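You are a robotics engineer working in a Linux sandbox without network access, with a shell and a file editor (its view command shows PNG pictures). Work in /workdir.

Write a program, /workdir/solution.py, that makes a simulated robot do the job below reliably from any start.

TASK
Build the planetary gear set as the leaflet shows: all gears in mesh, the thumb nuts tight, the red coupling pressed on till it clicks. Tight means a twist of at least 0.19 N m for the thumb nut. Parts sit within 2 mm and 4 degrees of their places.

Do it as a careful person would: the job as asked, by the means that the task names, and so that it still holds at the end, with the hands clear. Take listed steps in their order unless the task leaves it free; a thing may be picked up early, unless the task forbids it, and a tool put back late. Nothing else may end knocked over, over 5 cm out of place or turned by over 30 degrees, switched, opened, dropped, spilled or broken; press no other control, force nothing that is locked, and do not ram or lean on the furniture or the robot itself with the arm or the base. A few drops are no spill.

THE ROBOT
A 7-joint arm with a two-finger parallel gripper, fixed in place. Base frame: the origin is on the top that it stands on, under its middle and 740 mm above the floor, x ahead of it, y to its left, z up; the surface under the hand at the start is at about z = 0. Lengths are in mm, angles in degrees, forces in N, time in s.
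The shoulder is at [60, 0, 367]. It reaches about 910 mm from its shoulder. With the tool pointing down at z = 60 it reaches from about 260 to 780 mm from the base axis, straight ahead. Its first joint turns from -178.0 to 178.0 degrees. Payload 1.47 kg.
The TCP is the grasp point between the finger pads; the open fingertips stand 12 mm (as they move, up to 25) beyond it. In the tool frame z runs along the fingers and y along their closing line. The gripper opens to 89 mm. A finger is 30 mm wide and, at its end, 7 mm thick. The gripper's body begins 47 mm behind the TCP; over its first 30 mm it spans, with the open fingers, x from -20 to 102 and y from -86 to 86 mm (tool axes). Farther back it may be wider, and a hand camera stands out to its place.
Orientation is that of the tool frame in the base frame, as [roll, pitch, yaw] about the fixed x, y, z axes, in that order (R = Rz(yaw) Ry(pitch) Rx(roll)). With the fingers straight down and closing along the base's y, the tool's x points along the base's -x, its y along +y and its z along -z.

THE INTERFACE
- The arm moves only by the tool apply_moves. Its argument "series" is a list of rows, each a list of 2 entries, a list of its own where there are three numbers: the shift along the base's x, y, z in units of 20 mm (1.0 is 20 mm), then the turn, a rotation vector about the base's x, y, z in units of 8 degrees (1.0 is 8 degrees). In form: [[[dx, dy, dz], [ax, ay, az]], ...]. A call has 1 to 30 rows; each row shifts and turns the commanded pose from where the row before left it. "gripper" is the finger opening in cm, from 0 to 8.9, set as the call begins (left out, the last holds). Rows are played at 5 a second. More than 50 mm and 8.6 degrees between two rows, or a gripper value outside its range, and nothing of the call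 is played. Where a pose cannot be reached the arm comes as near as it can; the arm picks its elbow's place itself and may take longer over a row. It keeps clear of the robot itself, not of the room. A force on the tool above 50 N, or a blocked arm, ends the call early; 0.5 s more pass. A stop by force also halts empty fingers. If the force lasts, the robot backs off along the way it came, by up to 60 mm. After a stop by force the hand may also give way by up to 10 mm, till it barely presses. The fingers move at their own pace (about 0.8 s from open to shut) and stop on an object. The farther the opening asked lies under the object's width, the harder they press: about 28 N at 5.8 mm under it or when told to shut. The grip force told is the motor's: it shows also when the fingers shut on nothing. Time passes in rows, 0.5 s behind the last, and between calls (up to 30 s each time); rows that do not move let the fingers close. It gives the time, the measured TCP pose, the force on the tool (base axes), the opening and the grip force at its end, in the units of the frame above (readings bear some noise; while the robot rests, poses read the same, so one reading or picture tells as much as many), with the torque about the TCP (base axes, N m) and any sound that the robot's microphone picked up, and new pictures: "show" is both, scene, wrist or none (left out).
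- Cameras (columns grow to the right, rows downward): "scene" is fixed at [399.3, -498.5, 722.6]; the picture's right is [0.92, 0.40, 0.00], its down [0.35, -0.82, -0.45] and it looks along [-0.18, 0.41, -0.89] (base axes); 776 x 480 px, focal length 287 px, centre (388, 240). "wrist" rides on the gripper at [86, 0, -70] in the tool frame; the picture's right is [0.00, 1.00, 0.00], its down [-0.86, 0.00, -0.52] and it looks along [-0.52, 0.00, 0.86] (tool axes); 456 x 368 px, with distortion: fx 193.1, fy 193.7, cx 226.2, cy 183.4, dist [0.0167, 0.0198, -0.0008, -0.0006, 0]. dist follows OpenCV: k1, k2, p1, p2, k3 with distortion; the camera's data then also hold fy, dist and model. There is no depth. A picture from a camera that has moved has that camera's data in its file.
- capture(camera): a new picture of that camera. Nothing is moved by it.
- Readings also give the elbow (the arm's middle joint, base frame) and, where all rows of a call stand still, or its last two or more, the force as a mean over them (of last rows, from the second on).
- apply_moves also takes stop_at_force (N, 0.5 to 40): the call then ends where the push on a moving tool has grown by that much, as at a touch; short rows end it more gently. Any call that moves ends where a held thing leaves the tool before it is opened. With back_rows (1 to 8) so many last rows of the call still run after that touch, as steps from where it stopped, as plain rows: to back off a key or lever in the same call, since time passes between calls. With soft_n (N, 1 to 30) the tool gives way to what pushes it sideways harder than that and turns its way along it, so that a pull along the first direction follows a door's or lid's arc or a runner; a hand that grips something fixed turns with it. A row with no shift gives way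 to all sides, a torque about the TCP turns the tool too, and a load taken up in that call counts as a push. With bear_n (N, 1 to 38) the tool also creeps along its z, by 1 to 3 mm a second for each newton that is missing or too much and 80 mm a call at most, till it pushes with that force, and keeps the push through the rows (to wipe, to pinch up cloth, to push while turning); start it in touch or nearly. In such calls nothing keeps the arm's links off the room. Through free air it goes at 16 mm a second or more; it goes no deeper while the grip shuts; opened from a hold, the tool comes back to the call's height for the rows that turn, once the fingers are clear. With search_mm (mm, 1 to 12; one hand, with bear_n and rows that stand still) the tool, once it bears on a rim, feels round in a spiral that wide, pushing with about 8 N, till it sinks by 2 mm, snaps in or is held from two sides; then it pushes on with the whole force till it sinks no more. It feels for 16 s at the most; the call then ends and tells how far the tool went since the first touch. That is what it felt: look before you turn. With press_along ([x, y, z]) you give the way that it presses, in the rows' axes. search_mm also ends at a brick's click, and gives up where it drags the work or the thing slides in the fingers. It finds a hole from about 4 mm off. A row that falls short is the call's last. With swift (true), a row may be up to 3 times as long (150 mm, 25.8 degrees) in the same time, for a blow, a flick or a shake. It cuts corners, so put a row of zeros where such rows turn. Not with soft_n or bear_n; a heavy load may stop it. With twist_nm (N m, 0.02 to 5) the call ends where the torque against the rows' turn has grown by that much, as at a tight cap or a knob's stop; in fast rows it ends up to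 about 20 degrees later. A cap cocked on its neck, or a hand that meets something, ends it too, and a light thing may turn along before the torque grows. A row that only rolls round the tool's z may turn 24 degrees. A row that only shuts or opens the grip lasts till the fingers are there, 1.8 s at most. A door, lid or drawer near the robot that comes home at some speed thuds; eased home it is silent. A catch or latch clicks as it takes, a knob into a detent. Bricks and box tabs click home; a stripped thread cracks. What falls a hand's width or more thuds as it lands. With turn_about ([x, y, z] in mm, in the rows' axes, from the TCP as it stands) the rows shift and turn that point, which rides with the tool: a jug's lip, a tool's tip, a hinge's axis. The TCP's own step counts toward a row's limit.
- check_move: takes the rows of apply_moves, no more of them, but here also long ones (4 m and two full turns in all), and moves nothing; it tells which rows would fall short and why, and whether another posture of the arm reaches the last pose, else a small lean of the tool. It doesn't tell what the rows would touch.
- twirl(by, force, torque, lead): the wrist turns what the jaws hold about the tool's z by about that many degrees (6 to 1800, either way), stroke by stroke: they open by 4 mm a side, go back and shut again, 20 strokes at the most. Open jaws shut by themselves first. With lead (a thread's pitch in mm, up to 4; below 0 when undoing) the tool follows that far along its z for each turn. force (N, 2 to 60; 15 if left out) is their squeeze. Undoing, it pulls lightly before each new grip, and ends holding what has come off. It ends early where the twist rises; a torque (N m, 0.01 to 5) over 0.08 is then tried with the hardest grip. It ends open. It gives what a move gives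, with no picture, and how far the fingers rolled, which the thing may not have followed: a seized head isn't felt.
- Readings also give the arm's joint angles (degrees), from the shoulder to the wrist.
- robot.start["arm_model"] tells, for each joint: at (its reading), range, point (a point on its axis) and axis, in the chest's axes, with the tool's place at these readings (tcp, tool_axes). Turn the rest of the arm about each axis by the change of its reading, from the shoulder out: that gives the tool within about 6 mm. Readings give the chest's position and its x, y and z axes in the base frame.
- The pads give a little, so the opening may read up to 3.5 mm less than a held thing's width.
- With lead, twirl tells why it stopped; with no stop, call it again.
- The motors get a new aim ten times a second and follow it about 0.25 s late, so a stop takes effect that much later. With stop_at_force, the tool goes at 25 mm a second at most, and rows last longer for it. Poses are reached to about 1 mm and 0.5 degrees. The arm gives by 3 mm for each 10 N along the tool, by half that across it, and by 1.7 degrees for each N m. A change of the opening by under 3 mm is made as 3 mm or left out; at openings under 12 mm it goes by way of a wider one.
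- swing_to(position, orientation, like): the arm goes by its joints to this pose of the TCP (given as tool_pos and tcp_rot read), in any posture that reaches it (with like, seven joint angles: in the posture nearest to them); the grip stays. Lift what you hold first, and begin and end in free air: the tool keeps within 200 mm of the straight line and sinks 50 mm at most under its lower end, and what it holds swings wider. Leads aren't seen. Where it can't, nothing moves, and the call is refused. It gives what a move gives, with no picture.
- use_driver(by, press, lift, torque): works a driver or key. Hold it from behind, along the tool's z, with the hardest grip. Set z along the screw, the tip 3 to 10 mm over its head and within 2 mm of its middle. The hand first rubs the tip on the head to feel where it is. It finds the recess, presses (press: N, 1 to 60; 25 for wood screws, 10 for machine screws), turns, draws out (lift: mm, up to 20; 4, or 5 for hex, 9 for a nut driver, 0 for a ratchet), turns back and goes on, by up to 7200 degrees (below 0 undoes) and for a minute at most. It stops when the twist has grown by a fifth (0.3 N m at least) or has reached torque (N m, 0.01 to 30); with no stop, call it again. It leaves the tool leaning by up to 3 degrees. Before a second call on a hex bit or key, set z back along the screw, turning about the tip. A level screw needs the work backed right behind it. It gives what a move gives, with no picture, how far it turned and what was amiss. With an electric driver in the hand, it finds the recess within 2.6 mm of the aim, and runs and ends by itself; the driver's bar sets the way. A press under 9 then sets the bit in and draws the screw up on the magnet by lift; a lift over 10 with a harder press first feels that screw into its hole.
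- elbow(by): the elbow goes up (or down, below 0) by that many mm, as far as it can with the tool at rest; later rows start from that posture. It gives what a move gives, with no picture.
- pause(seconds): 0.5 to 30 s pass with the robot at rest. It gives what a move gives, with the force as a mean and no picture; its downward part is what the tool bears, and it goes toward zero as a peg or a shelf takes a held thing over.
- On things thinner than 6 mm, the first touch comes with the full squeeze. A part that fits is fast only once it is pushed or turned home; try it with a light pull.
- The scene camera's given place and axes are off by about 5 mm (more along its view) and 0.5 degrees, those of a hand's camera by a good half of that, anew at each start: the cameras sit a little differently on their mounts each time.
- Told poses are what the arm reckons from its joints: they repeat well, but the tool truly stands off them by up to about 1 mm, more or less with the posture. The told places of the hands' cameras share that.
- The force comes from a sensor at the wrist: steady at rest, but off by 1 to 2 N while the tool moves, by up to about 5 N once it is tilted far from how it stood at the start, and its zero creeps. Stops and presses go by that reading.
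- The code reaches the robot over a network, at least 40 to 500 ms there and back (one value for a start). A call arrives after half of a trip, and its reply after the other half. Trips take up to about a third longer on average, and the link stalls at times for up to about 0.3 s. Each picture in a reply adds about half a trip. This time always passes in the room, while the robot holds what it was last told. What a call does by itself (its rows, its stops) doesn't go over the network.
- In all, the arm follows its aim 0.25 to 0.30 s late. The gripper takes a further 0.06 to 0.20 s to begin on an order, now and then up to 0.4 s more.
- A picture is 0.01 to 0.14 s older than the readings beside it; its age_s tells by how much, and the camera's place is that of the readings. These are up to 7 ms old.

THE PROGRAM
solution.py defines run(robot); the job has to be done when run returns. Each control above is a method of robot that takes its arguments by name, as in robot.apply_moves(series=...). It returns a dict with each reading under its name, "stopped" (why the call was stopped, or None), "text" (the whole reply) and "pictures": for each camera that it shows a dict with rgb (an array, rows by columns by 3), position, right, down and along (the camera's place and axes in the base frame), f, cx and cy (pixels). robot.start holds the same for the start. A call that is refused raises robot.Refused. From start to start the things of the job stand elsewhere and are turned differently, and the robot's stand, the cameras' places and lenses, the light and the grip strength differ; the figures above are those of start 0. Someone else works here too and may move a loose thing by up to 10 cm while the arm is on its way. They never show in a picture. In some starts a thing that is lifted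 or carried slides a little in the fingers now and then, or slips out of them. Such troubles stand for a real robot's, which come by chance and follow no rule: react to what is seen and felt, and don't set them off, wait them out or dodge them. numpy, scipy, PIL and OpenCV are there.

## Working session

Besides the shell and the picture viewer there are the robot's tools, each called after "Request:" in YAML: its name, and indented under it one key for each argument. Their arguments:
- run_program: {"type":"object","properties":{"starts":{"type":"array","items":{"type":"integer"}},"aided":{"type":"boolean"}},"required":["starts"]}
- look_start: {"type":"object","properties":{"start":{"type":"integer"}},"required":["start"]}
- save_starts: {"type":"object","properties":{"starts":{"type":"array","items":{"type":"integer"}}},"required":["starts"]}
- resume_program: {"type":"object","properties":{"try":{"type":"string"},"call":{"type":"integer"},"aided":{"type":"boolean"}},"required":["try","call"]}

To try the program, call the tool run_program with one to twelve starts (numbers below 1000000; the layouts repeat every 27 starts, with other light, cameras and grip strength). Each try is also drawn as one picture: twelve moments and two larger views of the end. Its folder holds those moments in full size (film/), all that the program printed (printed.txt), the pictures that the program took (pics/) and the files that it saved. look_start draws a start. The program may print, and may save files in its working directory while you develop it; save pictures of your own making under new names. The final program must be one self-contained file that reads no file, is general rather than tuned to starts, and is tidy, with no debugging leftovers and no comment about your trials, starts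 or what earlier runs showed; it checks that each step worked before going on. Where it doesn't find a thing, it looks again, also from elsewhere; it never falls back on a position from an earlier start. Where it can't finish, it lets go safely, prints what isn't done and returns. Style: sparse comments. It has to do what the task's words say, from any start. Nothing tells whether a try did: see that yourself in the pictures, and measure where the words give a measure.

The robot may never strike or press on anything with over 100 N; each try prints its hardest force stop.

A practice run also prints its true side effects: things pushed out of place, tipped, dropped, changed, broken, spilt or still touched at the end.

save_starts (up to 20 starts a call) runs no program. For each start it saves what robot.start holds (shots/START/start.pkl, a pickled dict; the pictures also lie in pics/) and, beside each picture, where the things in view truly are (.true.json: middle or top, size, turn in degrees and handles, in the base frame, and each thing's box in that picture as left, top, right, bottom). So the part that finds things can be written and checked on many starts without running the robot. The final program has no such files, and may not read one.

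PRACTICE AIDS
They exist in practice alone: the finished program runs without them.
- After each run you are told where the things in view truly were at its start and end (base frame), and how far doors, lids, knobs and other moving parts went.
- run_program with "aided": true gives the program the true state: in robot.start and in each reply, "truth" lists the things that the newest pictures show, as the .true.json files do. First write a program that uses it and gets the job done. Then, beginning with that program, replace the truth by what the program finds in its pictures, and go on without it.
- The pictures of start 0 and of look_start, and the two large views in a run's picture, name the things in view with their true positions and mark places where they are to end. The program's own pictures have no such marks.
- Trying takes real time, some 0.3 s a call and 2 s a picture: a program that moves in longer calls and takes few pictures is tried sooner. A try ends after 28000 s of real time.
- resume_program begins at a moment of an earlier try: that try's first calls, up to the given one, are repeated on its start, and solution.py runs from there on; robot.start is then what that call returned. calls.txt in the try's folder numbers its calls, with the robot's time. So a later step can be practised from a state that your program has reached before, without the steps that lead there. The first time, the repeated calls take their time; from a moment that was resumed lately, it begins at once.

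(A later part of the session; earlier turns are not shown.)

```bash
cd /workdir && sed -n 340,660p src/e_job.py; cat dev/build.sh dev/ed.py
```

```text
        # The ring needs all the depth that the bench allows.
        deeper = 3.0 * (thing.kind == "ring")
        left = self.feel(grasp.tool.moved(deeper * grasp.tool.axis), 4) - deeper
        if left > 3:
            self.fumbled(thing, grasp, "met something on their way to")
        if arm.stopped:
            arm.move(arm.pose.moved(UP * 0.6))
        arm.grip(0)
        if abs(arm.opening + 0.5 - grasp.width) > 3.5:
            self.fumbled(thing, grasp, "missed")
        # The pads have squared and centred the part.
        pose, planned = arm.pose.inverse() @ thing.pose, grasp.held
        if abs(pose.axis[1]) < 0.7:
            pose = pose.moved(0, np.degrees(np.cross(pose.axis, unit(pose.axis * (1, 0, 1)))))
        if thing.kind != "ring":
            pose.p[1] = planned.p[1]
        self.site.loose.remove(thing)
        self.held, self.width, self.site.bumps = Thing(thing.kind, pose), arm.opening, []

    def release(self, extra):
        self.held = None
        self.arm.grip(self.arm.opening + extra)
        self.withdraw(40)

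    def set_down(self, shunned=None):
        """Puts the held part on the bench, as near to upright as its hold allows."""
        arm, planner = self.arm, self.planner
        self.straighten()
        self.watch_hold(arm.look())
        place = planner.resting_place(self.held, self.width, shunned, lambda tool: arm.can_follow(self.route(tool)))
        self.travel(planner.rest_pose(self.held, self.width, *place).moved(UP * 20))
        self.watch_hold(arm.look())
        tool = planner.rest_pose(self.held, self.width, *place)
        arm.settle(tool.moved(UP * 15), 0.8)
        if self.feel(tool.moved(-UP * 8), 6 if self.held.kind == "ring" else 3, 2.5) > 15:
            self.site.bumps.append((arm.pose @ self.held.pose)(self.held.shape.skin[::20]) * (1, 1, 0))
            raise Trouble(f"the spot for the {self.held.kind} is not bare")
        thing = Thing(self.held.kind, arm.pose @ self.held.pose).settled()
        self.release(12)
        self.site.loose.append(thing)

    def pull_in(self, ring):
        """Slides the ring, which is too heavy for a tilted hand, into easy reach."""
        shift = self.planner.drag(ring)
        grasp = None if shift is None else self.approach(ring, True)
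        if grasp is None:
            return False
        self.grasp(ring, grasp)
        self.arm.move(self.arm.pose.moved(shift + UP * 0.5), 5, stop_at_force=15)
        ring = Thing("ring", self.arm.pose @ self.held.pose).settled()
        self.release(12)
        self.site.loose.append(ring)
        return True

    def lift(self, thing):
        """Picks a part up if there is room for that."""
        grasp = self.approach(thing)
        if grasp is not None:
            self.grasp(thing, grasp)
            if thing.stray and self.feel(self.arm.pose.moved(UP * 20), 14) > 3:
                self.release(6)
                self.dismiss(thing, "is stuck")
            self.withdraw(45)
        return grasp is not None

    def clear_away(self, others, thing):
        """Moves one of the parts that are in a thing's way."""
        for other in others:
            if self.lift(other):
                self.set_down(thing.middle)
                return True
        return False

    def nudge(self, thing):
        """Shifts a part that the fingers cannot get around by drawing a fingertip over it."""
        arm, plan = self.arm, self.planner.nudge(thing)
        if plan is None or not arm.can_follow(self.route(plan[0])):
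            return False
        tool, shift = plan
        self.travel(tool.moved(UP * 20), 5)
        self.feel(tool.moved(-UP * 4), 3, 2.5)
        arm.move(arm.pose.moved(-UP * 1.2))
        arm.move(arm.pose.moved(shift - UP * 0.5), 3, stop_at_force=8)
        self.withdraw(45)
        self.lost.append(thing)
        self.surveyed, self.site.bumps = False, []
        return True

    def make_way(self, thing):
        ring, grasps = thing.kind == "ring", self.planner.grasps
        others = sorted((other for other in self.site.loose
                         if other is not thing and level_gap(other.skin, thing.middle).min() < 170),
                        key=lambda other: level_gap(other.middle, thing.middle))
        if not (self.clear_away((other for other in others[:4] if grasps(thing, [other], 1)), thing)
                or (ring and self.pull_in(thing))
                or (grasps(thing, others, 1, SLIDING * (0.5 + ring)) and self.clear_away(others, thing))
                or self.nudge(thing)):
            self.dismiss(thing, "cannot be reached")

    def choose(self, kind):
        """What has fallen onto the carrier, else the easiest part of a kind: it may be in the way of the others."""
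        site = self.site
        for shift in (0, 35):
            if not self.surveyed:
                self.survey(shift)
                spots = [hint.middle for hint in site.hints if hint.kind == kind][:1 + bool(shift)] + [site.carrier.p]
                for spot in spots:
                    if not site.count(kind):
                        self.hunt(Thing(kind, site.carrier), spot)
            things = [thing for thing in site.loose if thing.stray and level_gap(thing.middle, site.carrier.p) < 80]
            things = things or [thing for thing in site.loose if thing.kind == kind]
            if things:
                return min(things, key=lambda thing: abs(self.arm.radius(thing.middle) - 450) - 1000 * thing.stray
                           + 300 * (not thing.upright) + 600 * max(1.1 - thing.score, 0))
            self.surveyed = False
        raise Trouble(f"no {kind} was found")

    # -------- fitting

    def letting_go(self, kind, index):
        seat = self.site.seat(kind, index)
        return self.site.carrier @ seat.moved(UP * (HEIGHTS[kind][1] - seat.p[2]))

    def insert(self, kind, index, angle):
        """Brings the held part onto its seat; tells whether it went far enough to be let go."""
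        arm, (_, goal, caught, clear) = self.arm, HEIGHTS[kind]
        period = PERIODS[kind] if kind in TWISTS else 360

        def tool(height, twist=0.0):
            seat = self.letting_go(kind, index)
            near = (arm.pose @ self.held.pose).yaw if twist is not None else seat.yaw + angle
            turned = near - seat.yaw - (wrap(near - seat.yaw, period) if kind in TWISTS else 0) + (twist or 0)
            return spun(seat, [turned])[0].moved(UP * height) @ self.held.pose.inverse()

        self.travel(tool(max(clear, 74) - goal, None))
        for height in sorted({max(clear, 74) - goal, clear - goal}, reverse=True):
            if arm.pose.p[2] - tool(height).p[2] > 3:
                arm.move(tool(arm.pose.p[2] - tool(0).p[2]))
                if self.feel(tool(height)) > 2.5:
                    return False
            view = arm.look()
            self.check_motion()
            self.watch_hold(view)
            if not self.track([view]):
                if not self.place_carrier(range(-45, 46, 3)):
                    raise Trouble("the carrier is not in its place")
                return False
        home = tool(0)
        arm.settle(home.moved(UP * (clear - goal)))
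        twists, searches = list(TWISTS.get(kind, ())), 0 if kind == "ring" else 2
        pivot = Pose(self.letting_go(kind, index).p)
        high = self.feel(home.moved(-UP * 6), 5, 2.5) - 6
        while high > 1.5:
            if twists and high < 20:
                twisted = pivot @ Pose(np.zeros(3), spin(twists.pop(0))) @ pivot.inverse() @ home
                arm.follow([arm.pose.moved(UP * 2), twisted.moved(UP * (high + 2))])
                left = self.feel(twisted.moved(-UP * 6), 5, 2.5) - 6
            elif searches:
                searches -= 1
                arm.wait(3, bear_n=8, search_mm=4, press_along=[0, 0, -1])
                self.check_motion()
                arm.move(arm.pose.moved(UP * 0.3 * max(arm.force[2] - 1, 0)))
                left = arm.pose.p[2] - home.p[2]
                home = Pose(np.array([*arm.pose.p[:2], home.p[2]]), home.R)
            else:
                break
            high = left
        return -3.5 < high < caught - goal

    def wring(self, rest, last_heading):
        """Turns the gripped nut in small steps till it is tight or the stroke ends; tells the twist that it held."""
        arm, twists, held = self.arm, [self.arm.moment[2] - rest], 0.0
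        while held < TIGHTEN and wrap(heading_of(arm.pose) - last_heading) > -6 and len(twists) < 40:
            arm.roll(-2)
            twists.append(arm.moment[2] - rest)
            held = max(held, np.mean(twists[-2:]))
        return held

    def tighten(self, seat):
        """Runs a nut down in strokes that keep the fingers off the sun's shaft; tells whether it is there."""
        arm, site = self.arm, self.site
        next(self.inspect(seat), None)
        centre = site.carrier(seat.p * (1, 1, 0) + UP * (70 + 25))
        outward = bearing(centre - site.carrier.p)
        heading = min((outward, outward + 180), key=lambda h: abs(wrap(h - arm.azimuth(centre))))
        tool = hand_pose(centre, heading)
        self.travel(tool.moved(UP * 22), 36)
        arm.settle(tool.moved(UP * 22))
        if self.feel(tool) > 2:
            raise Trouble("the fingers do not get around the nut")
        arm.settle(tool)
        twist = 0.0
        for stroke in range(34):
            rest = arm.moment[2]
            arm.grip(0)
            if abs(arm.opening - 24) > 3:
                self.release(10)
                return False
            pace = 4.5 if twist > 0.08 else 9 if stroke > 18 else 22
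            arm.roll(wrap(heading - STROKE / 2 - heading_of(arm.pose) + 90) - 90, pace, twist_nm=0.1)
            if arm.stopped:
                twist = max(twist, self.wring(rest, heading - STROKE / 2))
            if twist > TIGHTEN:
                break
            arm.roll(wrap(heading + STROKE / 2 - heading_of(arm.pose) - 90) + 90, after=3, gripper=3.0)
        self.release(7)
        if twist < TIGHT:
            raise Trouble(f"the nut holds only {twist:.2f} N m")
        return True

    def press_coupling(self):
        """Presses on the lugs with the fingertips, giving way sideways, until the coupling clicks."""
        arm, carrier = self.arm, self.site.carrier
        tool = lambda tips: hand_pose(carrier(UP * (tips + 25)), arm.azimuth(carrier.p))
        self.travel(tool(115), 4.5)
        arm.settle(tool(115))
        arm.wait(3)
        rest, arm.heard = arm.force, ""
        if self.feel(tool(90), 4, 2.5) < 2:
            self.withdraw(40)
            return False
        for _ in range(30):
            push = arm.force - rest
            if "snap" in arm.heard or "click" in arm.heard or push[2] > 34 or arm.pose.p[2] < tool(90).p[2]:
                break
            arm.move(arm.pose.moved(push * (0.1, 0.1, 0) - UP * 1.2))
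        high = arm.pose.p[2] - tool(95.3).p[2]
        self.withdraw(40)
        if abs(high) > 2:
            raise Trouble("the coupling did not click home")
        return True

    def recover(self):
        """Gets the hand empty and clear."""
        self.surveyed = False
        for _ in range(2):
            try:
                if self.held is not None:
                    self.withdraw(45)
                    return self.set_down()
            except Trouble as trouble:
                print(trouble)
        if self.held is not None:
            self.lost.append(Thing(self.held.kind, self.arm.pose @ self.held.pose))
            self.held = None
            self.feel(self.arm.pose.moved(-UP * 150))
        return self.release(6)

    def fit(self, kind, index):
        """One try at getting a part from the bench onto its seat; tells whether it was let go there."""
        thing = self.choose(kind)
        self.straighten()
        if not self.lift(thing):
            self.make_way(thing)
            return False
        for _ in range(3 * (thing.kind == kind)):
            angle = self.planner.fitting(self.held, self.width, self.letting_go(kind, index))
            if angle is None:
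                break
            if self.insert(kind, index, angle):
                self.release(6)
                return True
            self.withdraw(45)
        self.set_down()
        return False

    def secure(self, kind, seat):
        """Makes a placed part fast where it needs that; gives the part once it is seen on its seat."""
        if kind == "nut" and not self.tighten(seat):
            return None
        if kind == "coupling" and not self.press_coupling():
            return None
        return self.seated(kind, seat)

    def step(self, kind, index):
        site, placed, troubles = self.site, False, 0
        for _ in range(40):
            try:
                placed = placed or self.fit(kind, index)
                part = self.secure(kind, site.seat(kind, index)) if placed else None
                if part is not None:
                    site.built.append(part)
                    return
                if placed:
                    placed = False
                    raise Trouble(f"the {kind} is not on its seat")
            except Trouble as trouble:
                print(f"{kind}: {trouble}")
                troubles += 1
                # What slips right over its seat may fall onto it.
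                placed |= (isinstance(trouble, Slip) and self.lost[-1].kind == kind
                           and level_gap(self.lost[-1].middle, self.letting_go(kind, index).p) < 15)
                self.recover()
                if troubles == 12:
                    break
        raise Trouble(f"the {kind} could not be fitted")

    def build(self):
        for attempt in range(3):
            try:
                if attempt == 0 or not self.place_carrier(range(0, 360, 3)):
                    self.find_carrier()
                self.calibrate()
                break
            except Trouble:
                if attempt == 2:
                    raise
        for kind, index in STEPS:
            self.step(kind, index)


def run(robot):
    job = Job(robot)
    try:
        job.build()
        print("The gear set is built.")
    except Trouble as trouble:
        print(f"Stopped: {trouble}. Not done:", ", ".join(kind for kind, _ in STEPS[len(job.site.built):]))
    job.arm.move(job.arm.pose.moved(UP * max(260 - job.arm.pose.p[2], 0)))
#!/bin/bash
# dev/build.sh [final]
cd /workdir; cat src/a_geom.py src/b_vision.py src/c_arm.py src/d_plan.py src/e_job.py > solution.py
[ "$1" = final ] || cat dev/rec.py dev/aid.py >> solution.py
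python3 -c "import solution"
def sub(f,a,b):
    f={'G':'src/a_geom.py','V':'src/b_vision.py','C':'src/c_arm.py','D':'src/d_plan.py','J':'src/e_job.py'}.get(f,f)
    s=open(f).read(); assert s.count(a)==1,(f,a,s.count(a)); open(f,'w').write(s.replace(a,b))
def between(f,a,b,new):
    """replace from the start of a up to (not including) b"""
    f={'G':'src/a_geom.py','V':'src/b_vision.py','C':'src/c_arm.py','D':'src/d_plan.py','J':'src/e_job.py'}.get(f,f)
    s=open(f).read(); assert s.count(a)==1,(f,a,s.count(a)); i=s.index(a); j=s.index(b,i+1) if b else len(s); open(f,'w').write(s[:i]+new+s[j:])
```

```bash
cd /workdir && cat dev/rec.py dev/aid.py dev/inject.py; cat dev/t13.py dev/t14.py; cat dev/h0.txt; ls runs runs/018_start22
```

```text
import pickle, time
np.set_printoptions(precision=2, suppress=True, linewidth=170)
NM={'ring gear':'ring','planet pin':'pin','planet gear':'planet','bronze bush':'bush','sun gear':'sun','carrier cover':'cover','thumb nut':'nut','drive coupling':'coupling','planet carrier':'carrier','leaflet':'leaflet'}
class Rec:
    def __init__(s, robot):
        s.r=robot; s.start=robot.start; s.Refused=robot.Refused; s.log=[('start',{},s.strip(robot.start))]
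    def strip(s,d):
        d=dict(d)
        if d.get('pictures'):
            d['pictures']={k:dict(v,rgb=cv2.imencode('.png',np.asarray(v['rgb']))[1]) for k,v in d['pictures'].items()}
        return d
    def __getattr__(s,name):
        def f(**k):
            try: d=getattr(s.r,name)(**k)
            except s.Refused as e:
                s.log.append((name,k,{'refused':str(e)})); raise
            s.log.append((name,k,s.strip(d))); return d
        return f
    def save(s): pickle.dump(s.log,open('log.pkl','wb'))

import traceback, base64, zlib
NOTES=[]; STATES=[]; STATE=None; HUNTS=[]; MOUNT=[None]; DROPS={}; DROP_R=80; LIMIT=1e9; EXTRA=False
_run=run
def run(robot):
    rec=Rec(robot)
    def note(*a): NOTES.append(f"{len(rec.log)-1} t{rec.log[-1][2].get('clock',0):.0f} "+' '.join(str(np.round(x,2)) if isinstance(x,(float,np.floating,np.ndarray)) else str(x) for x in a))
    def truth():
        for m,k,d in rec.log[::-1]:
            if d.get('truth'): return d['truth']
        return []
    def err(kind,pose):
        c=pose([0,0,SHAPES[kind].height/2]); T=[t for t in truth() if NM.get(t['name'])==kind]
        if not T: return 'notruth'
        t=min(T,key=lambda t:np.linalg.norm(c-t['centre']))
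        return f"err{np.round(c-t['centre'],1)} lean {pose.lean:.1f}/{t['tilt']}"+(f" dyaw {wrap(pose.yaw-t['yaw'],PERIODS[kind]):.1f}" if kind in PERIODS else '')
    def wrapm(cls,name,after):
        old=getattr(cls,name)
        def f(self,*a,**k):
            r=old(self,*a,**k); after(self,r,*a,**k); return r
        setattr(cls,name,f)
    G=globals(); last=[0]
    es=G['edge_scores']
    def es2(*a,**k):
        r=es(*a,**k); last[0]=float(r.max()); return r
    G['edge_scores']=es2
    ap=G['appraise']
    def ap2(views,thing,reach):
        r=ap(views,thing,reach)
        if reach==6: note('sight',thing.kind,r.score,'edge',last[0],'moved',r.pose.p-thing.pose.p,err(r.kind,r.pose))
        return r
    G['appraise']=ap2
    if not hasattr(Job,'_w'):
        Job._w=1
        wrapm(Job,'place_carrier',lambda j,r,t:note('place_carrier',r,last[0],err('carrier',j.site.carrier)))
        wrapm(Job,'calibrate',lambda j,r:note('calib',j.arm.mount,last[0],err('carrier',j.site.carrier)))
        wrapm(Job,'survey',lambda j,r,*a:note('survey',len(j.site.loose),'; '.join(f'{t.kind} {t.score:.2f} {t.pose.p.round()} {t.pose.lean:.0f}' for t in j.site.loose)))
        wrapm(Job,'track',lambda j,r,v:note('track',r,j.site.carrier.p,j.site.carrier.yaw))
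        wrapm(Job,'match',lambda j,r,v,p:note(' match',p.kind,r.score,err(p.kind,j.site.carrier@r.pose)))
        wrapm(Job,'watch_hold',lambda j,r,v:note('hold',j.held.kind,j.held.score,j.held.pose.p,err(j.held.kind,v.tool@j.held.pose)))
        wrapm(Job,'grasp',lambda j,_,t,r:note('GRASP',t.kind,t.pose.p,'tilt',180-r.tool.lean,'cost',r.cost,'op',j.arm.opening,'gf',j.arm.reply['grip_force'],'off',j.arm.pose.p-r.tool.p,'q',j.arm.joints.round()))
        wrapm(Job,'feel',lambda j,r,g,*a:note(' feel left',r,'side',(j.arm.pose.p-g.p)[:2],'F',j.arm.force,bool(j.arm.stopped)))
        wrapm(Job,'insert',lambda j,r,k,i,a:note('INSERT',k,i,r,'foot',j.site.carrier.inverse()((j.arm.pose@j.held.pose).p)-j.site.seat(k,i).p*(1,1,0),'q',j.arm.joints.round()))
        wrapm(Job,'set_down',lambda j,r,*a:note('SETDOWN',j.site.loose[-1].pose.lean,j.site.loose[-1].pose.p))
        wrapm(Hunt,'best',lambda h,r:note('HUNT',h.kind,len(h.views),r.score,r.pose(h.middle),err(r.kind,r.pose)) or HUNTS.append(dict(call=len(rec.log)-1,n=len(h.views),kind=h.kind,spot=h.spot,known=[(t.kind,t.pose.p,t.pose.R) for t in h.known],mount=MOUNT[0])))
        wrapm(Job,'calibrate',lambda j,r:MOUNT.__setitem__(0,j.arm.mount))
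        oldins=Job.insert; dropped=set(); rng=np.random.default_rng(int(abs(robot.start['pictures']['scene']['position'][0])*1000))
        car=[t for t in robot.start.get('truth') or [] if t['name']=='planet carrier']
        first=[s for (x,y),s in DROPS.items() if car and np.hypot(car[0]['centre'][0]-x,car[0]['centre'][1]-y)<3]
        def insert(j,k,i,a):
            if first and STEPS.index((k,i))>=first[0] and (k,i) not in dropped:
                dropped.add((k,i)); seat=j.letting_go(k,i); spot=j.site.carrier.p+polar(rng.uniform(5,DROP_R),rng.uniform(0,360),max(74,j.site.assembly().height+9))
                j.travel(Pose(spot,spun(seat,[a])[0].R)@j.held.pose.inverse())
                j.arm.move(j.arm.pose.moved(polar(20,rng.uniform(0,360),2)),8,gripper=(j.arm.opening+5)/10); j.arm.move(j.arm.pose.moved(UP*45)); j.arm.grip(0); note('DROP',k,j.site.carrier.inverse()(spot)); j.arm.pose=j.arm.pose.moved(-UP*45)
                try: j.check_motion()
                finally: j.arm.pose=j.arm.pose.moved(UP*45)
            return oldins(j,k,i,a)
        Job.insert=insert
        oldstep=Job.step
        def step(j,k,i):
            if j.arm.reply['clock']>LIMIT: raise Trouble('time limit of this test')
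            oldstep(j,k,i)
        Job.step=step
        oldwring=Job.wring
        def wring(j,rest,last):
            n=len(rec.log); m0=j.arm.moment[2]; r=oldwring(j,rest,last)
            if EXTRA and len(j.site.built)==10 and r>TIGHTEN:
                for _ in range(8): j.arm.roll(-3)
            note('wring',r,'rest',rest,m0,[(round(d['tcp_rot'][2],1),d['moment'][2]) for m,k,d in rec.log[n:]],'F',j.arm.force); return r
        Job.wring=wring
        wrapm(Job,'tighten',lambda j,r,s:note('TIGHTENED',r))
        wrapm(Job,'press_coupling',lambda j,r:note('PRESSED',r,j.arm.heard))
        def oncall(a,r,name,**k):
            if name!='apply_moves' or 'bear_n' in k: note('  call',name,{x:y for x,y in k.items() if x not in('series','like','position','orientation')},a.pose.p,'|',a.stopped,'|',[l for l in a.reply['text'].split('\n') if l.split(':')[0] not in KNOWN])
            elif a.stopped and 'as much as was asked' not in a.stopped or np.linalg.norm(a.force)>12: note('  STOP',a.pose.p,a.force,(a.stopped or '')[:90])
            if a.reply.get('heard'): note('  HEARD',a.reply['heard'])
        wrapm(Arm,'call',oncall)
        oldrec=Job.recover
        def recov(j): note('RECOVER',traceback.format_exc().strip().split('\n')[-1]); oldrec(j)
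        Job.recover=recov
        oldfit=Job.fit
        def fit(j,k,i):
            P=lambda t:(t.kind,t.pose.p,t.pose.R,t.score)
            STATES.append(dict(call=len(rec.log)-1,kind=k,index=i,mount=j.arm.mount,carrier=(j.site.carrier.p,j.site.carrier.R),built=[P(t) for t in j.site.built],loose=[P(t) for t in j.site.loose],surveyed=j.surveyed,margins=zlib.compress(np.clip(j.site.margins,-120,120).astype(np.int8).tobytes()),start={k:v for k,v in j.start.items() if k not in('pictures','truth')}))
            note('==== fit',k,i); return oldfit(j,k,i)
        Job.fit=fit
    if STATE:
        st=pickle.loads(base64.b64decode(STATE)); now=rec.start; rec.start=st['start']
        def build(j):
            j.arm.note(now); j.arm.mount=st['mount']; j.site.carrier=Pose(*st['carrier']); T=lambda t:Thing(t[0],Pose(t[1],t[2]),t[3])
            j.site.built=[T(t) for t in st['built']]; j.site.loose=[T(t) for t in st['loose']]; j.surveyed=st['surveyed']
            j.site.margins=np.frombuffer(zlib.decompress(st['margins']),np.int8).reshape(j.site.margins.shape).astype(np.float32)
            for k,i in STEPS[len(j.site.built):st.get('upto')]: j.step(k,i)
        Job.build=build
    try: _run(rec)
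    except Exception: print(traceback.format_exc()[-700:]); note(traceback.format_exc())
    finally:
        rec.save(); open('notes.txt','w').write('\n'.join(NOTES)); pickle.dump(STATES,open('states.pkl','wb')); pickle.dump(HUNTS,open('hunts.pkl','wb'))
KNOWN='stopped text clock tool_pos tcp_rot wrist_force moment opening grip_force elbow pictures truth'.split()+['joint angles','chest position','chest axes','mean force','stops so far','joints allow a turn about the tool\'s z of']

DROPS.update({(503.0, -112.0): 0, (434.0, 80.0): 1, (502.0, -48.0): 2, (448.0, -60.0): 2, (295.0, -440.0): 4, (476.0, 94.0): 5, (504.0, -133.0): 5, (541.0, -5.0): 7, (481.0, 55.0): 8, (500.0, 35.0): 8, (499.0, 79.0): 9, (528.0, 178.0): 10}); LIMIT=1150
"""replays recorded hunts: t13.py run-glob"""
exec(open('dev/off.py').read())
import glob
from multiprocessing import Pool
def cases(pattern):
    for f in sorted(glob.glob(f'runs/{pattern}/hunts.pkl')):
        log=pickle.load(open(f.replace('hunts','log'),'rb')); seen=[]
        for h in pickle.load(open(f,'rb')):
            idx=[i for i in shots(log) if i<=h['call']][-h['n']:]
            T=[t for i in idx for t in log[i][2].get('truth') or [] if NM.get(t['name'])==h['kind']]
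            known=[Thing(k,Pose(p,R)) for k,p,R in h['known']]
            T=[t for t in T if level_gap(t['centre'],h['spot'])<110 and not any(k.kind==h['kind'] and level_gap(k.middle,t['centre'])<6 for k in known)]
            key=(h['kind'],tuple((h['spot']/15).round()),T and tuple((np.array(T[0]['centre'])/4).round()))
            if key in seen: continue
            seen.append(key); yield f.split('/')[1],h,idx,T,known
def one(c):
    name,h,idx,T,known=c; log=pickle.load(open(f'runs/{name}/log.pkl','rb'))
    V=[view(log,i,h['mount']) for i in idx]; t0=time.time(); H=Hunt(V,h['kind'],h['spot'],known); r=H.best(); c=r.pose(H.middle)
    if T: t=min(T,key=lambda t:np.linalg.norm(c-t['centre'])); e=np.linalg.norm(c-t['centre']); ok=e<6 and abs(r.pose.lean-t['tilt'])<12
    verdict=('FALSE' if r.score>STRAY else 'none') if not T else 'ok' if ok and r.score>STRAY else 'WEAK' if ok else 'WRONG' if r.score>STRAY else 'MISS'
    return f"{name} {h['call']} {h['kind']} {verdict} {r.score:.2f} at {c.round()} lean {r.pose.lean:.0f}"+(f" truth {np.round(t['centre'])} {t['tilt']}" if T and verdict!='ok' else '')+f" {time.time()-t0:.0f}s"
if __name__=='__main__':
    cv2.setNumThreads(1)
    with Pool(2) as p:
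        for s in p.imap(one,[c for a in sys.argv[1:] for c in cases(a)]): print(s,flush=True)
exec(open('dev/off.py').read())
import glob,re,os
def cases():
  C={}
  for f in sorted(glob.glob('runs/018*/notes.txt')):
    log=pickle.load(open(f.replace('notes.txt','log.pkl'),'rb')); s=pickle.load(open(f.replace('notes.txt','states.pkl'),'rb'))[-1]
    L=open(f).read().split('\n')
    for n,l in enumerate(L):
        w=l.split()
        if len(w)<4 or w[2]!='hold': continue
        tr=[x for x in L[n:n+4] if ' track True' in x and x.split()[0]==w[0]]
        if not tr: continue
        cp=np.array(re.search(r'\[(.*?)\]',tr[0]).group(1).split(),float)
        kind=w[3]; i=max(k for k in shots(log) if k<=int(w[0])); T=log[i][2]['truth']; v=view(log,i,s['mount'])
        car=[t for t in T if t['name']=='planet carrier']; P=[t for t in T if NM.get(t['name'])==kind and level_gap(t['centre'],v.tool.p)<70 and v.tool.p[2]-t['centre'][2]<50]
        if not car or not P: continue
        t=max(P,key=lambda t:t['centre'][2])
        if t['tilt']>1: continue
        bias=(cp-car[0]['centre'])*(1,1,0)
        C.setdefault(kind,[]).append((f[5:16],i,v,Pose(np.array(t['centre'])+bias-UP*{'coupling':13,'bush':7.5,'planet':12.5,'nut':12,'pin':25,'sun':35,'cover':9,'ring':7}[kind],spin(t['yaw']))))
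  return C
def test(kind,cs):
    E=[]
    for n,i,v,true in cs:
        held=Thing(kind,v.tool.inverse()@true)
        for k in range(2):
            f=hold_fits(v,held)[0]; held=Thing(kind,f)
        e=v.tool.R.T@((v.tool@f).p-true.p); E.append([*e,np.degrees((v.tool.R.T@(v.tool@f).axis)[0]),edge_scores([v],held.shape,v.tool@f)[0]])
    E=np.array(E); print(kind,len(E),'mean',E.mean(0),'std',E.std(0),'max',abs(E).max(0))
C=cases()
if __name__=='__main__':
    for kind in C: test(kind,C[kind])
    for r,lo,hi,rad in ((6,0,19.6,14),(6,0.7,19.6,14),(6,0.7,19.3,14),(6,1,19,14),(6,0,19.6,13.7),(6,0.7,20,14),(6,1,19.6,14)):
        SHAPES['coupling']=turned([(rad,lo,hi,RED,1),(r,hi,25.5,RED,0)]); print(lo,hi,rad,end=' '); test('coupling',C['coupling'])
018_start13 709 coupling ok 0.61 at [665.  23.  13.] lean 89 9s
018_start14 241 pin ok 0.40 at [591.  -9.   8.] lean 98 9s
018_start14 403 pin ok 0.44 at [ 473. -191.    8.] lean 100 7s
018_start20 151 pin MISS 0.22 at [105.  37.  15.] lean 127 truth [158.  19.  25.] 0 7s
018_start20 166 pin none 0.35 at [ 305. -100.   29.] lean 35 8s
018_start20 181 pin none 0.33 at [493.  46.  30.] lean 39 7s
018_start20 234 pin none 0.32 at [335. -55.  16.] lean 92 10s
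018_start20 312 pin MISS 0.27 at [91. 56. 12.] lean 115 truth [158.  19.  25.] 0 6s
018_start20 528 pin none 0.34 at [ 312. -208.   23.] lean 111 9s
018_start22 729 coupling ok 0.53 at [665. -17.  14.] lean 89 9s
018_start22 823 coupling ok 0.54 at [693. -29.  14.] lean 88 8s
016_start11 99 bush ok 0.66 at [445.  83.  21.] lean 178 8s
016_start11 136 bush ok 0.64 at [445.  84.  22.] lean 177 7s
016_start12 334 nut ok 0.71 at [579. 118.  26.] lean 1 7s
016_start12 493 nut ok 0.71 at [537. 234.  49.] lean 14 8s
016_start12 674 nut none 0.22 at [491. 254.  10.] lean 61 8s
016_start12 690 nut none 0.35 at [504. 204.  78.] lean 179 9s
016_start12 733 nut none 0.35 at [559. 182.  78.] lean 178 10s
016_start12 776 nut WRONG 0.56 at [553. 176.  65.] lean 15 truth [556. 178.  65.] 0 10s
016_start12 821 nut ok 0.76 at [552. 172.  65.] lean 0 10s
016_start12 858 nut ok 0.75 at [551. 172.  65.] lean 1 9s
016_start13 227 planet ok 0.54 at [463.  97.  35.] lean 101 10s
016_start13 266 planet ok 0.55 at [463.  97.  35.] lean 101 10s
016_start15 111 pin ok 0.51 at [ 270. -312.    9.] lean 98 10s
016_start15 148 pin ok 0.44 at [ 270. -312.    8.] lean 99 10s
016_start17 223 planet ok 0.59 at [472.  39.  36.] lean 43 10s
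016_start17 312 sun ok 0.49 at [535.  13.  42.] lean 83 10s
016_start17 351 sun ok 0.50 at [535.  13.  43.] lean 83 10s
016_start17 552 cover ok 0.73 at [ 491. -106.   22.] lean 17 10s
016_start18 63 ring ok 0.72 at [ 490. -111.   44.] lean 11 10s
016_start18 96 ring ok 0.72 at [ 490. -111.   44.] lean 11 10s
016_start18 189 bush ok 0.72 at [507. -87.  21.] lean 4 9s
016_start18 245 pin ok 0.60 at [ 553. -114.   61.] lean 0 9s
016_start18 278 pin ok 0.56 at [ 553. -114.   61.] lean 0 10s
016_start18 427 pin ok 0.46 at [464. -89.  35.] lean 45 10s
016_start18 569 planet ok 0.67 at [ 508. -149.   59.] lean 0 10s
016_start19 244 sun ok 0.47 at [490.  44.  52.] lean 52 11s
016_start19 368 cover ok 0.60 at [459.  91.  65.] lean 37 13s
016_start19 405 cover ok 0.63 at [459.  90.  65.] lean 37 10s
016_start21 296 sun none 0.31 at [515.  39.  48.] lean 152 11s
016_start21 312 sun none 0.36 at [508.  49.  42.] lean 134 10s
016_start21 328 sun none 0.12 at [636. 293.  14.] lean 79 10s
016_start21 409 sun none 0.15 at [832. 293.  14.] lean 82 9s
016_start21 701 cover ok 0.71 at [398.  81.  21.] lean 17 10s
016_start26 260 cover ok 0.74 at [486.   4.  38.] lean 45 9s
016_start3 118 pin ok 0.46 at [ 486. -210.    7.] lean 96 10s
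016_start3 205 pin ok 0.56 at [535. -26.  39.] lean 0 10s
016_start3 701 pin ok 0.55 at [519. -12.  35.] lean 42 11s
016_start6 294 pin ok 0.56 at [465. -56.  39.] lean 0 10s
016_start6 364 planet ok 0.53 at [412. -57.  40.] lean 87 11s
016_start6 452 planet ok 0.45 at [460.  24.  23.] lean 53 11s
016_start9 165 pin ok 0.60 at [ 345. -403.   61.] lean 0 10s
016_start9 233 planet MISS 0.34 at [ 289. -460.   35.] lean 67 truth [ 283. -473.   47.] 80 11s
016_start9 305 planet ok 0.56 at [ 293. -434.   43.] lean 50 10s
016_start9 362 planet ok 0.57 at [ 294. -434.   44.] lean 51 10s
016_start9 399 planet ok 0.54 at [ 294. -434.   43.] lean 50 9s
runs:
003_start10
004_start0
005_start0
006_start0
007_start0
008_start10
009_start0
009_start14
009_start2
009_start20
009_start22
009_start5
010_start18
011_start18
012_start18
013_start11
013_start18
013_start20
013_start8
014_start11
014_start18
014_start20
014_start8
015_start10
015_start14
015_start20
015_start22
015_start23
015_start24
015_start4
015_start5
016_start11
016_start12
016_start13
016_start15
016_start17
016_start18
016_start19
016_start21
016_start26
016_start3
016_start6
016_start9
017_start0
017_start1
017_start10
017_start13
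017_start14
017_start16
017_start2
017_start20
017_start22
017_start23
017_start25
017_start7
018_start0
018_start1
018_start10
018_start13
018_start14
018_start16
018_start2
018_start20
018_start22
018_start23
018_start25
018_start7

runs/018_start22:
calls.txt
film
film.png
hunts.pkl
log.pkl
notes.txt
pics
printed.txt
solution.py
states.pkl
```

```bash
cd /workdir && grep -E "====|DROP|HUNT|GRASP|RECOVER|SETDOWN|INSERT|STOP|sight|survey" runs/018_start20/notes.txt | cut -c1-260 | head -60; cat dev/off.py
```

```text
10 t24 ==== fit ring 0
26 t54 survey 14 nut 1.59 [605. 137.   0.] 0; planet 1.58 [290. 124.   0.] 0; cover 1.55 [843.  52.   0.] 0; nut 1.53 [ 434. -107.    0.] 0; ring 1.49 [670.   6.   0.] 0; planet 1.47 [404. 221.   0.] 0; nut 1.47 [243. 181.   0.] 0; coupling 1.45 [649. 192.   0
30 t91 sight ring 1.42 edge 0.67 moved [ 1.48  0.36 -0.  ] err[-1.5  0.3 -0. ] lean 0.0/0 dyaw -0.4
34 t96 GRASP ring [671.52   6.29  -0.  ] tilt 0.0 cost -6.45 op 15.3 gf 28.3 off [ 0.35 -0.45 -1.59] q [ 3. 53. -8. 91. 11. 37. -2.]
44 t114 INSERT ring 0 True foot [-0.58 -0.35 24.99] q [  5.  28.  -6. 135.  11.  17.  -9.]
48 t120 ==== fit bush 0
52 t128 sight bush 1.56 edge 0.65 moved [-0.06  0.07  0.  ] err[-1.7 -0.5  0.2] lean 0.0/0
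56 t134 GRASP bush [318.27  28.5    0.  ] tilt 0.0 cost 20.5 op 23.7 gf 27.9 off [-0.14 -0.09  0.18] q [  4.  18.   4. 169.  10.  -7.  -7.]
68 t160 INSERT bush 0 True foot [0.93 1.18 6.32] q [ 10.  28.  -3. 139.  17.  10. -38.]
72 t166 ==== fit pin 0
75 t171 sight pin 1.27 edge 0.45 moved [0.75 0.51 0.  ] err[-1.1 -0.6  0. ] lean 0.0/0
79 t177 GRASP pin [503.93 164.45   0.  ] tilt 0.0 cost -7.14 op 12.0 gf 28.1 off [ 0.57 -0.55  0.08] q [ 28.  31.  -7. 126.  10.  23.  -8.]
87 t191 INSERT pin 0 True foot [-0.13 -0.33  5.49] q [ 16.  26. -13. 137.  19.  18. -12.]
91 t198 ==== fit pin 1
94 t202 sight pin 1.18 edge 0.32 moved [ 0.3  -0.06  0.  ] err[-1.6 -0.5  0. ] lean 0.0/0
98 t208 GRASP pin [376.41 -85.49   0.  ] tilt 0.0 cost -5.94 op 12.0 gf 28.7 off [-0.31  0.19  0.68] q [  2.  16. -12. 156.  22.   8. -36.]
106 t224 INSERT pin 1 True foot [ 0.17 -0.13  5.06] q [ 22.  29. -13. 130.  16.  21.   2.]
110 t230 ==== fit pin 2
114 t242 sight pin 0.44 edge 0.44 moved [-1.03  0.66  0.  ] err[-4.2 -0.2  0. ] lean 0.0/0
114 t242 RECOVER <run_path>.Trouble: the pin is not where it was seen
116 t245 ==== fit pin 2
151 t318 HUNT pin 5 0.22 [104.97  36.64  15.28] err[-53.   17.6  -9.7] lean 126.3/0
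151 t318 survey 9 planet 1.65 [290. 124.   0.] 0; nut 1.58 [605. 137.   0.] 0; nut 1.56 [ 434. -106.    0.] 0; cover 1.55 [843.  52.   0.] 0; nut 1.50 [243. 182.   0.] 0; planet 1.50 [404. 221.   0.] 0; planet 1.49 [ 302. -104.    0.] 0; coupling 1.45 [649. 19
166 t351 HUNT pin 5 0.35 [ 304.57 -100.91   26.88] err[ 146.6 -119.9    1.9] lean 37.8/0
181 t387 HUNT pin 5 0.33 [493.41  45.77  29.59] err[-26.6 -10.2  -0.4] lean 39.0/0
216 t472 HUNT pin 5 0.21 [106.14  36.94  16.41] err[-51.9  17.9  -8.6] lean 126.4/0
216 t472 survey 10 planet 1.65 [290. 124.   0.] 0; nut 1.57 [605. 138.   0.] 0; cover 1.55 [843.  52.   0.] 0; nut 1.54 [ 434. -106.    0.] 0; planet 1.53 [404. 221.   0.] 0; nut 1.51 [242. 182.   0.] 0; planet 1.48 [ 302. -104.    0.] 0; coupling 1.44 [649. 1
219 t487 sight pin 0.66 edge 0.24 moved [ 2.15 -3.02  0.  ] err[-135.6  -55.6   -5. ] lean 0.0/0
234 t511 HUNT pin 5 0.31 [335.82 -53.16  19.85] err[-153.2  -60.2  -10.2] lean 116.6/0
234 t511 RECOVER <run_path>.Trouble: the pin is not where it was seen
236 t524 ==== fit pin 2
271 t608 HUNT pin 5 0.31 [335.13 -53.92  16.64] err[-153.9  -60.9  -13.4] lean 94.5/0
286 t645 HUNT pin 5 0.33 [486.92  36.97  33.15] err[-2.1 30.   3.2] lean 26.7/0
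301 t677 HUNT pin 5 0.22 [103.87  37.63  14.53] err[-54.1  18.6 -10.5] lean 124.7/0
301 t677 survey 9 planet 1.62 [290. 124.  -0.] 0; nut 1.58 [605. 138.   0.] 0; nut 1.56 [ 434. -106.    0.] 0; cover 1.55 [843.  52.   0.] 0; planet 1.51 [ 302. -103.    0.] 0; nut 1.50 [243. 182.   0.] 0; planet 1.47 [404. 222.   0.] 0; coupling 1.46 [649. 19
312 t0 HUNT pin 3 0.27 [90.37 56.29 11.95] err[-67.6  37.3 -13.1] lean 113.5/0
327 t733 HUNT pin 5 0.31 [494.31  41.55  35.82] err[-25.7 -14.4   5.8] lean 21.7/0
364 t823 HUNT pin 5 0.21 [104.99  36.13  15.16] err[-53.   17.1  -9.8] lean 126.1/0
379 t856 HUNT pin 5 0.32 [334.74 -54.59  15.33] err[-154.3  -61.6  -14.7] lean 93.2/0
394 t893 HUNT pin 5 0.34 [493.23  45.38  29.26] err[-26.8 -10.6  -0.7] lean 37.9/0
394 t893 survey 9 planet 1.67 [290. 124.   0.] 0; nut 1.59 [605. 138.   0.] 0; cover 1.55 [844.  52.   0.] 0; nut 1.54 [ 434. -106.    0.] 0; planet 1.52 [404. 221.   0.] 0; nut 1.51 [242. 182.   0.] 0; planet 1.47 [ 302. -104.   -0.] 0; coupling 1.44 [649. 19
420 t947 HUNT pin 5 0.33 [494.08  46.17  30.55] err[-25.9  -9.8   0.6] lean 39.2/0
420 t947 RECOVER <run_path>.Trouble: no pin was found
422 t958 ==== fit pin 2
459 t1046 HUNT pin 5 0.44 [ 295.19 -107.06   16.09] err[ 137.2 -126.1   -8.9] lean 132.8/0
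459 t1046 survey 10 pin 1.39 [311. -97.  33.] 133; planet 1.64 [290. 124.   0.] 0; nut 1.59 [605. 138.   0.] 0; nut 1.55 [ 434. -106.    0.] 0; cover 1.55 [843.  52.   0.] 0; nut 1.52 [243. 182.   0.] 0; planet 1.51 [ 302. -104.    0.] 0; planet 1.45 [404. 221
463 t1069 sight planet 1.53 edge 0.67 moved [0.53 0.95 0.  ] err[-0.5  0.3  0.3] lean 0.0/0 dyaw -0.2
467 t1078 GRASP planet [ 302.52 -102.66    0.  ] tilt 0.0 cost 31.23 op 41.6 gf 27.6 off [ 0.47 -0.33  0.53] q [-19.  21.  -8. 166. -24.  -7.  90.]
483 t1099 SETDOWN 0.0 [583.45 -87.21   0.  ]
483 t1099 ==== fit pin 2
489 t1111 RECOVER <run_path>.Trouble: the fingers missed the pin
491 t1114 ==== fit pin 2
528 t1204 HUNT pin 5 0.34 [ 311.95 -208.08   22.46] err[ 153.9 -227.1   -2.5] lean 108.7/0
528 t1204 survey 10 planet 1.64 [290. 124.   0.] 0; nut 1.59 [605. 138.   0.] 0; nut 1.55 [ 434. -106.    0.] 0; cover 1.55 [843.  52.   0.] 0; nut 1.52 [243. 182.   0.] 0; planet 1.50 [581. -88.   0.] 0; planet 1.46 [404. 221.  -0.] 0; coupling 1.45 [649. 193
531 t1219 sight pin 0.65 edge 0.21 moved [ 1.91 -4.41  0.  ] err[-136.7  -55.8   -5. ] lean 0.0/0
546 t1243 HUNT pin 5 0.3 [335.01 -55.06  16.17] err[-154.   -62.1  -13.8] lean 91.5/0
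546 t1243 RECOVER <run_path>.Trouble: the pin is not where it was seen
548 t1255 ==== fit pin 2
583 t1336 HUNT pin 5 0.3 [335.1  -53.5   16.57] err[-153.9  -60.5  -13.4] lean 94.4/0
598 t1372 HUNT pin 5 0.33 [493.44  45.46  29.2 ] err[-26.6 -10.5  -0.8] lean 38.3/0
"""helpers to look at recorded runs offline"""
import sys,json,pickle,time
exec(''.join(open(f'src/{n}.py').read() for n in 'a_geom b_vision c_arm d_plan e_job'.split()))
exec(open('dev/rec.py').read())
class Dummy:
    class Refused(Exception): pass
def tool_of(d): return Pose(np.array(d['tool_pos'],float),Rotation.from_euler('xyz',d['tcp_rot'],degrees=True).as_matrix())
def pic(d,cam='wrist'): p=d['pictures'][cam]; return dict(p,rgb=cv2.imdecode(p['rgb'],1))
def view(log,i,mount=None):
    d=log[i][2]; e=[x[2] for x in log[:i+1] if 'tool_pos' in x[2]][-1]; return View(pic(d),mount,tool_of(e),e['opening'])
def shots(log): return [i for i,(m,k,d) in enumerate(log) if (d.get('pictures') or {}).get('wrist') is not None]
def job(n=18):
    r=Dummy(); r.start=pickle.load(open(f'shots/{n}/start.pkl','rb')); return Job(r)
def draw(v,items,scale=3,box=None):
    im=cv2.resize(v.rgb[:,:,::-1].copy(),None,fx=scale,fy=scale,interpolation=cv2.INTER_CUBIC)
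    for (shape,pose),c in zip(items,[(0,255,0),(0,0,255),(255,0,255),(255,255,0)]*9):
        for p in v.edges(shape,pose)[1]: cv2.circle(im,tuple(((p+.5)*scale).astype(int)),1,c,-1)
    if box is not None:
        c=(v.pixel(box[0])*scale).astype(int); h=box[1]*scale
        im=cv2.copyMakeBorder(im,h,h,h,h,0)[c[1]:c[1]+2*h,c[0]:c[0]+2*h]
    return im
```

```bash
cd /workdir && for s in 22 13 0 7 10; do echo "-- $s"; awk '/==== fit coupling/{f=1} f' runs/018_start$s/notes.txt | grep -vE "track|match" | cut -c1-210 | head -24; done
```

```text
-- 22
664 t1178 ==== fit coupling 0
667 t1183  feel left -0.19 side [0.16 0.47] F [ 0.3 -0.2  0.5] False
668 t1184 sight coupling 1.46 edge 0.65 moved [-0.6  -0.06  0.  ] err[-1.2  1.6 -0.2] lean 0.0/0
671 t1188  feel left 0.12 side [0.16 0.33] F [ 0.3 -0.4  0.6] False
672 t1190 GRASP coupling [ 599.84 -166.43    0.  ] tilt 0.0 cost -7.14 op 27.9 gf 28.0 off [-0.04  0.33  0.23] q [-14.  46.  -3. 103.   5.  31.  -3.]
675 t1195 hold coupling 0.69 [-0.13 -0.26 30.09] err[-0.6  1.5 -0.2] lean 1.6/0
679 t1200  feel left 8.04 side [-0.22 -0.18] F [-0.3 -0.1  0.4] True
680 t1217   call apply_moves {'bear_n': 8, 'search_mm': 4, 'press_along': [0, 0, -1]} [546.  -18.6 103.3] | None | ['the tool went since the first touch: [-1.3, 1.3, -4.3]']
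681 t1218 INSERT coupling 0 False foot [-1.36 -1.68 72.04] q [ -2.  25.  -0. 126.  -0.  27.   1.]
684 t1223 hold coupling 0.7 [-0.56 -0.14 29.97] err[-2.   1.  -1.2] lean 0.6/2
686 t1226  feel left 6.95 side [-0.31  0.16] F [-0.9 -0.5  1.4] True
686 t1226 INSERT coupling 0 True foot [-0.22 -0.25 77.26] q [ -3.  24.   0. 126.   0.  27.  -1.]
691 t1235  feel left -0.57 side [0.77 0.3 ] F [ 0.1 -0.5  0.5] False
692 t1236 PRESSED False 
692 t1236 RECOVER <run_path>.Trouble: the coupling is not on its seat
694 t1239 ==== fit coupling 0
710 t1265 survey 1 coupling 1.17 [662. -18.   0.] 0
713 t1273  feel left 0.28 side [-0.82 -0.68] F [ 0.1 -0.5  0.5] False
714 t1274 sight coupling 1.28 edge 0.47 moved [0.65 2.38 0.  ] err[-1.9  2.  -1.2] lean 0.0/90
729 t1296 HUNT coupling 5 0.54 [665.35 -16.88  13.65] err[ 0.3  1.1 -0.4] lean 88.9/90
732 t1313  feel left -0.22 side [-0.38  0.57] F [ 0.7 -0.4  1.7] False
734 t1316  feel left 0.04 side [0.12 0.07] F [ 1.  -0.6  1.7] False
735 t1318 GRASP coupling [652.66 -18.18  13.39] tilt 18.86 cost 47.33 op 27.5 gf 28.2 off [0.22 0.37 0.3 ] q [ -9.  70.  15.  57. -17.  74.   1.]
736 t1320  feel left 0.1 side [ 0.3 -1. ] F [ 0.6 -0.5  1.2] False
-- 13
600 t1018 ==== fit coupling 0
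603 t1024  feel left 0.17 side [ 0.83 -0.8 ] F [-0.2  0.   0.2] False
604 t1025 sight coupling 1.51 edge 0.7 moved [-0.85 -0.63  0.  ] err[-0.7 -0.2 -0.2] lean 0.0/0
607 t1029  feel left -0.58 side [ 0.29 -0.67] F [-0.2  0.1  0.5] False
608 t1030 GRASP coupling [347.31 101.77   0.  ] tilt 0.0 cost -5.94 op 28.1 gf 28.1 off [-0.21 -0.67 -0.67] q [ 16.  22.  -2. 159. -22.  -1.  -3.]
611 t1035 hold coupling 0.72 [ 0.04 -0.33 29.01] err[-0.8 -0.3 -0.4] lean 0.3/1
612 t1037  feel left 8.56 side [-0.   -0.03] F [-1.4  0.1  2.2] True
613 t1054   call apply_moves {'bear_n': 8, 'search_mm': 4, 'press_along': [0, 0, -1]} [474.3  90.6 102.2] | None | ['the tool went since the first touch: [0.4, 0.3, -5.1]']
614 t1055 INSERT coupling 0 False foot [ 0.37 -0.05 72.56] q [ -3.  18.  14. 138. -11.  24.   7.]
620 t1062  feel left 0.3 side [ 0.2 -0.3] F [-0.1  0.3 -0.1] False
620 t1062 hold coupling 0.74 [-1.44 -0.32 30.16] err[-1.5  0.2 -1.8] lean 3.3/2
624 t1066  feel left 7.04 side [-0.48 -0.1 ] F [-0.5  0.   0.9] True
624 t1066 INSERT coupling 0 True foot [-0.55  0.03 77.34] q [ -3.  16.  14. 142. -11.  19.   7.]
632 t1076  feel left 12.43 side [ 0.67 -0.23] F [-0.2  0.4  1.8] True
639 t1082   STOP [476.8  91.  126.7] [-0.8 -0.1 13.8] 
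640 t1083   STOP [477.6  91.  126.3] [-1.1  0.3 15.4] 
641 t1084   STOP [477.7  91.2 126.2] [-0.9 -0.2 15.8] 
642 t1084   STOP [478.   91.2 126. ] [-0.8  0.4 17.2] 
643 t1085   STOP [478.4  91.2 125.6] [-1.1 -0.4 19.3] 
644 t1086   STOP [479.   91.6 125.3] [-1.1  0.3 20.3] 
645 t1087   STOP [479.   90.7 123.3] [ 0.1 -0.6 19.3] 
646 t1088   STOP [479.   90.7 123.3] [-0.7 -1.2 21. ] 
647 t1088   STOP [479.2  90.5 123.2] [-1.7 -1.5 23.3] 
648 t1089   STOP [479.9  90.  123. ] [-1.3 -1.5 26.3] 
-- 0
567 t1014 ==== fit coupling 0
570 t1020  feel left -0.19 side [-0.2  -0.01] F [ 0.5 -0.7 -0.1] False
571 t1021 sight coupling 1.51 edge 0.72 moved [-0.07 -0.31  0.  ] err[ 0.5  0.3 -0.2] lean 0.0/0
574 t1026  feel left -0.58 side [-0.03  0.3 ] F [ 0.3 -0.6  0.2] False
575 t1027 GRASP coupling [ 300.53 -185.7     0.  ] tilt 0.0 cost -5.94 op 28.0 gf 27.7 off [-0.03  0.2  -0.47] q [-34.  22.   2. 159.  22.  -1. -38.]
578 t1032 hold coupling 0.72 [-0.38 -0.05 29.31] err[ 0.6  0.2 -0.9] lean 1.2/0
582 t1037  feel left 8.67 side [ 0.09 -0.51] F [-1.   0.1  2.3] True
583 t1055   call apply_moves {'bear_n': 8, 'search_mm': 4, 'press_along': [0, 0, -1]} [ 401.3 -307.9  102.9] | None | ['the tool went since the first touch: [0.1, -0.2, -4.9]']
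584 t1056 INSERT coupling 0 True foot [ 0.18 -0.12 73.4 ] q [-20.  24. -20. 131.  18.  28. -12.]
592 t1068  feel left 9.81 side [0.16 0.06] F [ 0.2 -1.   0.1] True
598 t1077   STOP [ 402.3 -308.3  124.1] [-2.1  0.3 12.9] 
600 t1080   HEARD snap
601 t1082 PRESSED True snap
-- 7
649 t1060 ==== fit coupling 0
652 t1066  feel left -0.6 side [-0.76  0.57] F [-0.4 -0.2  0.4] False
653 t1067 sight coupling 1.47 edge 0.65 moved [-0.45  0.22  0.  ] err[-1.1  0.8 -0.2] lean 0.0/0
656 t1070  feel left 0.31 side [0.09 0.95] F [-0.4 -0.3  0.4] False
657 t1072 GRASP coupling [645.91  22.85   0.  ] tilt 0.0 cost -7.14 op 28.2 gf 28.1 off [-0.01  0.15  0.43] q [ -8.  50.  12.  96. -16.  35.  10.]
660 t1076 hold coupling 0.64 [ 0.3  -0.77 30.13] err[-0.9  0.6  0.1] lean 1.1/0
662 t1079  feel left 8.95 side [-0.32 -0.35] F [-1.4 -0.2  2.3] True
663 t1096   call apply_moves {'bear_n': 8, 'search_mm': 4, 'press_along': [0, 0, -1]} [504.4 -39.  104.2] | None | ['the tool went since the first touch: [-1.3, 1.2, -4.6]']
664 t1097 INSERT coupling 0 True foot [ 0.98 -1.4  74.15] q [-17.  21.  12. 132. -10.  29.   6.]
670 t1106  feel left 12.38 side [0.25 0.37] F [-0.4 -0.3  0.4] True
678 t1117   STOP [506.  -39.4 124.1] [-2.3 -0.2 13.4] 
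680 t1120   HEARD snap
681 t1122 PRESSED True snap
-- 10
732 t1227 ==== fit coupling 0
735 t1233  feel left -0.1 side [ 0.   -0.14] F [ 0.1  0.7 -0.2] False
736 t1234 sight coupling 1.5 edge 0.68 moved [-0.46 -0.58  0.  ] err[-0.6 -1.2 -0.2] lean 0.0/0
739 t1239  feel left -0.18 side [-0.63 -0.36] F [ 0.5  0.5 -0.4] False
740 t1240 GRASP coupling [199.43 344.76   0.  ] tilt 0.0 cost -5.34 op 27.6 gf 27.9 off [-0.53 -0.26  0.03] q [ 55.  27.   8. 146. -26.   8.  50.]
743 t1246 hold coupling 0.75 [ 0.49  0.38 29.95] err[ 0.1 -1.3 -0.5] lean 1.1/0
747 t1250  feel left 9.26 side [-0.13 -0.18] F [-0.6  0.4  0.1] True
748 t1267   call apply_moves {'bear_n': 8, 'search_mm': 4, 'press_along': [0, 0, -1]} [417.8 325.8 103.6] | None | ['the tool went since the first touch: [0.1, -0.7, -4.3]']
749 t1268 INSERT coupling 0 True foot [-0.46 -0.73 73.06] q [ 26.  25.  15. 127. -13.  28.   8.]
754 t1276  feel left 9.69 side [0.62 0.5 ] F [0.  0.1 0.1] True
761 t1286   STOP [420.1 329.3 124.1] [-2.   1.2 12.7] 
762 t1287   STOP [420.  330.  124.3] [-3.2 -0.1 14.8] 
763 t1288   STOP [419.9 330.3 124.2] [-3.3  0.  16.5] 
764 t1289   STOP [419.8 330.4 123.8] [-3.7 -0.4 19.7] 
765 t1290   STOP [420.  329.1 119.9] [-0.8  0.7 12.7] 
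765 t1290   HEARD snap
766 t1291   STOP [417.3 326.9 150.7] [ 0.1  0.6 -0.5] stopped in row 4: the held thing left the tool; the commanded pose is now the measured one
767 t1292 PRESSED True snap
```

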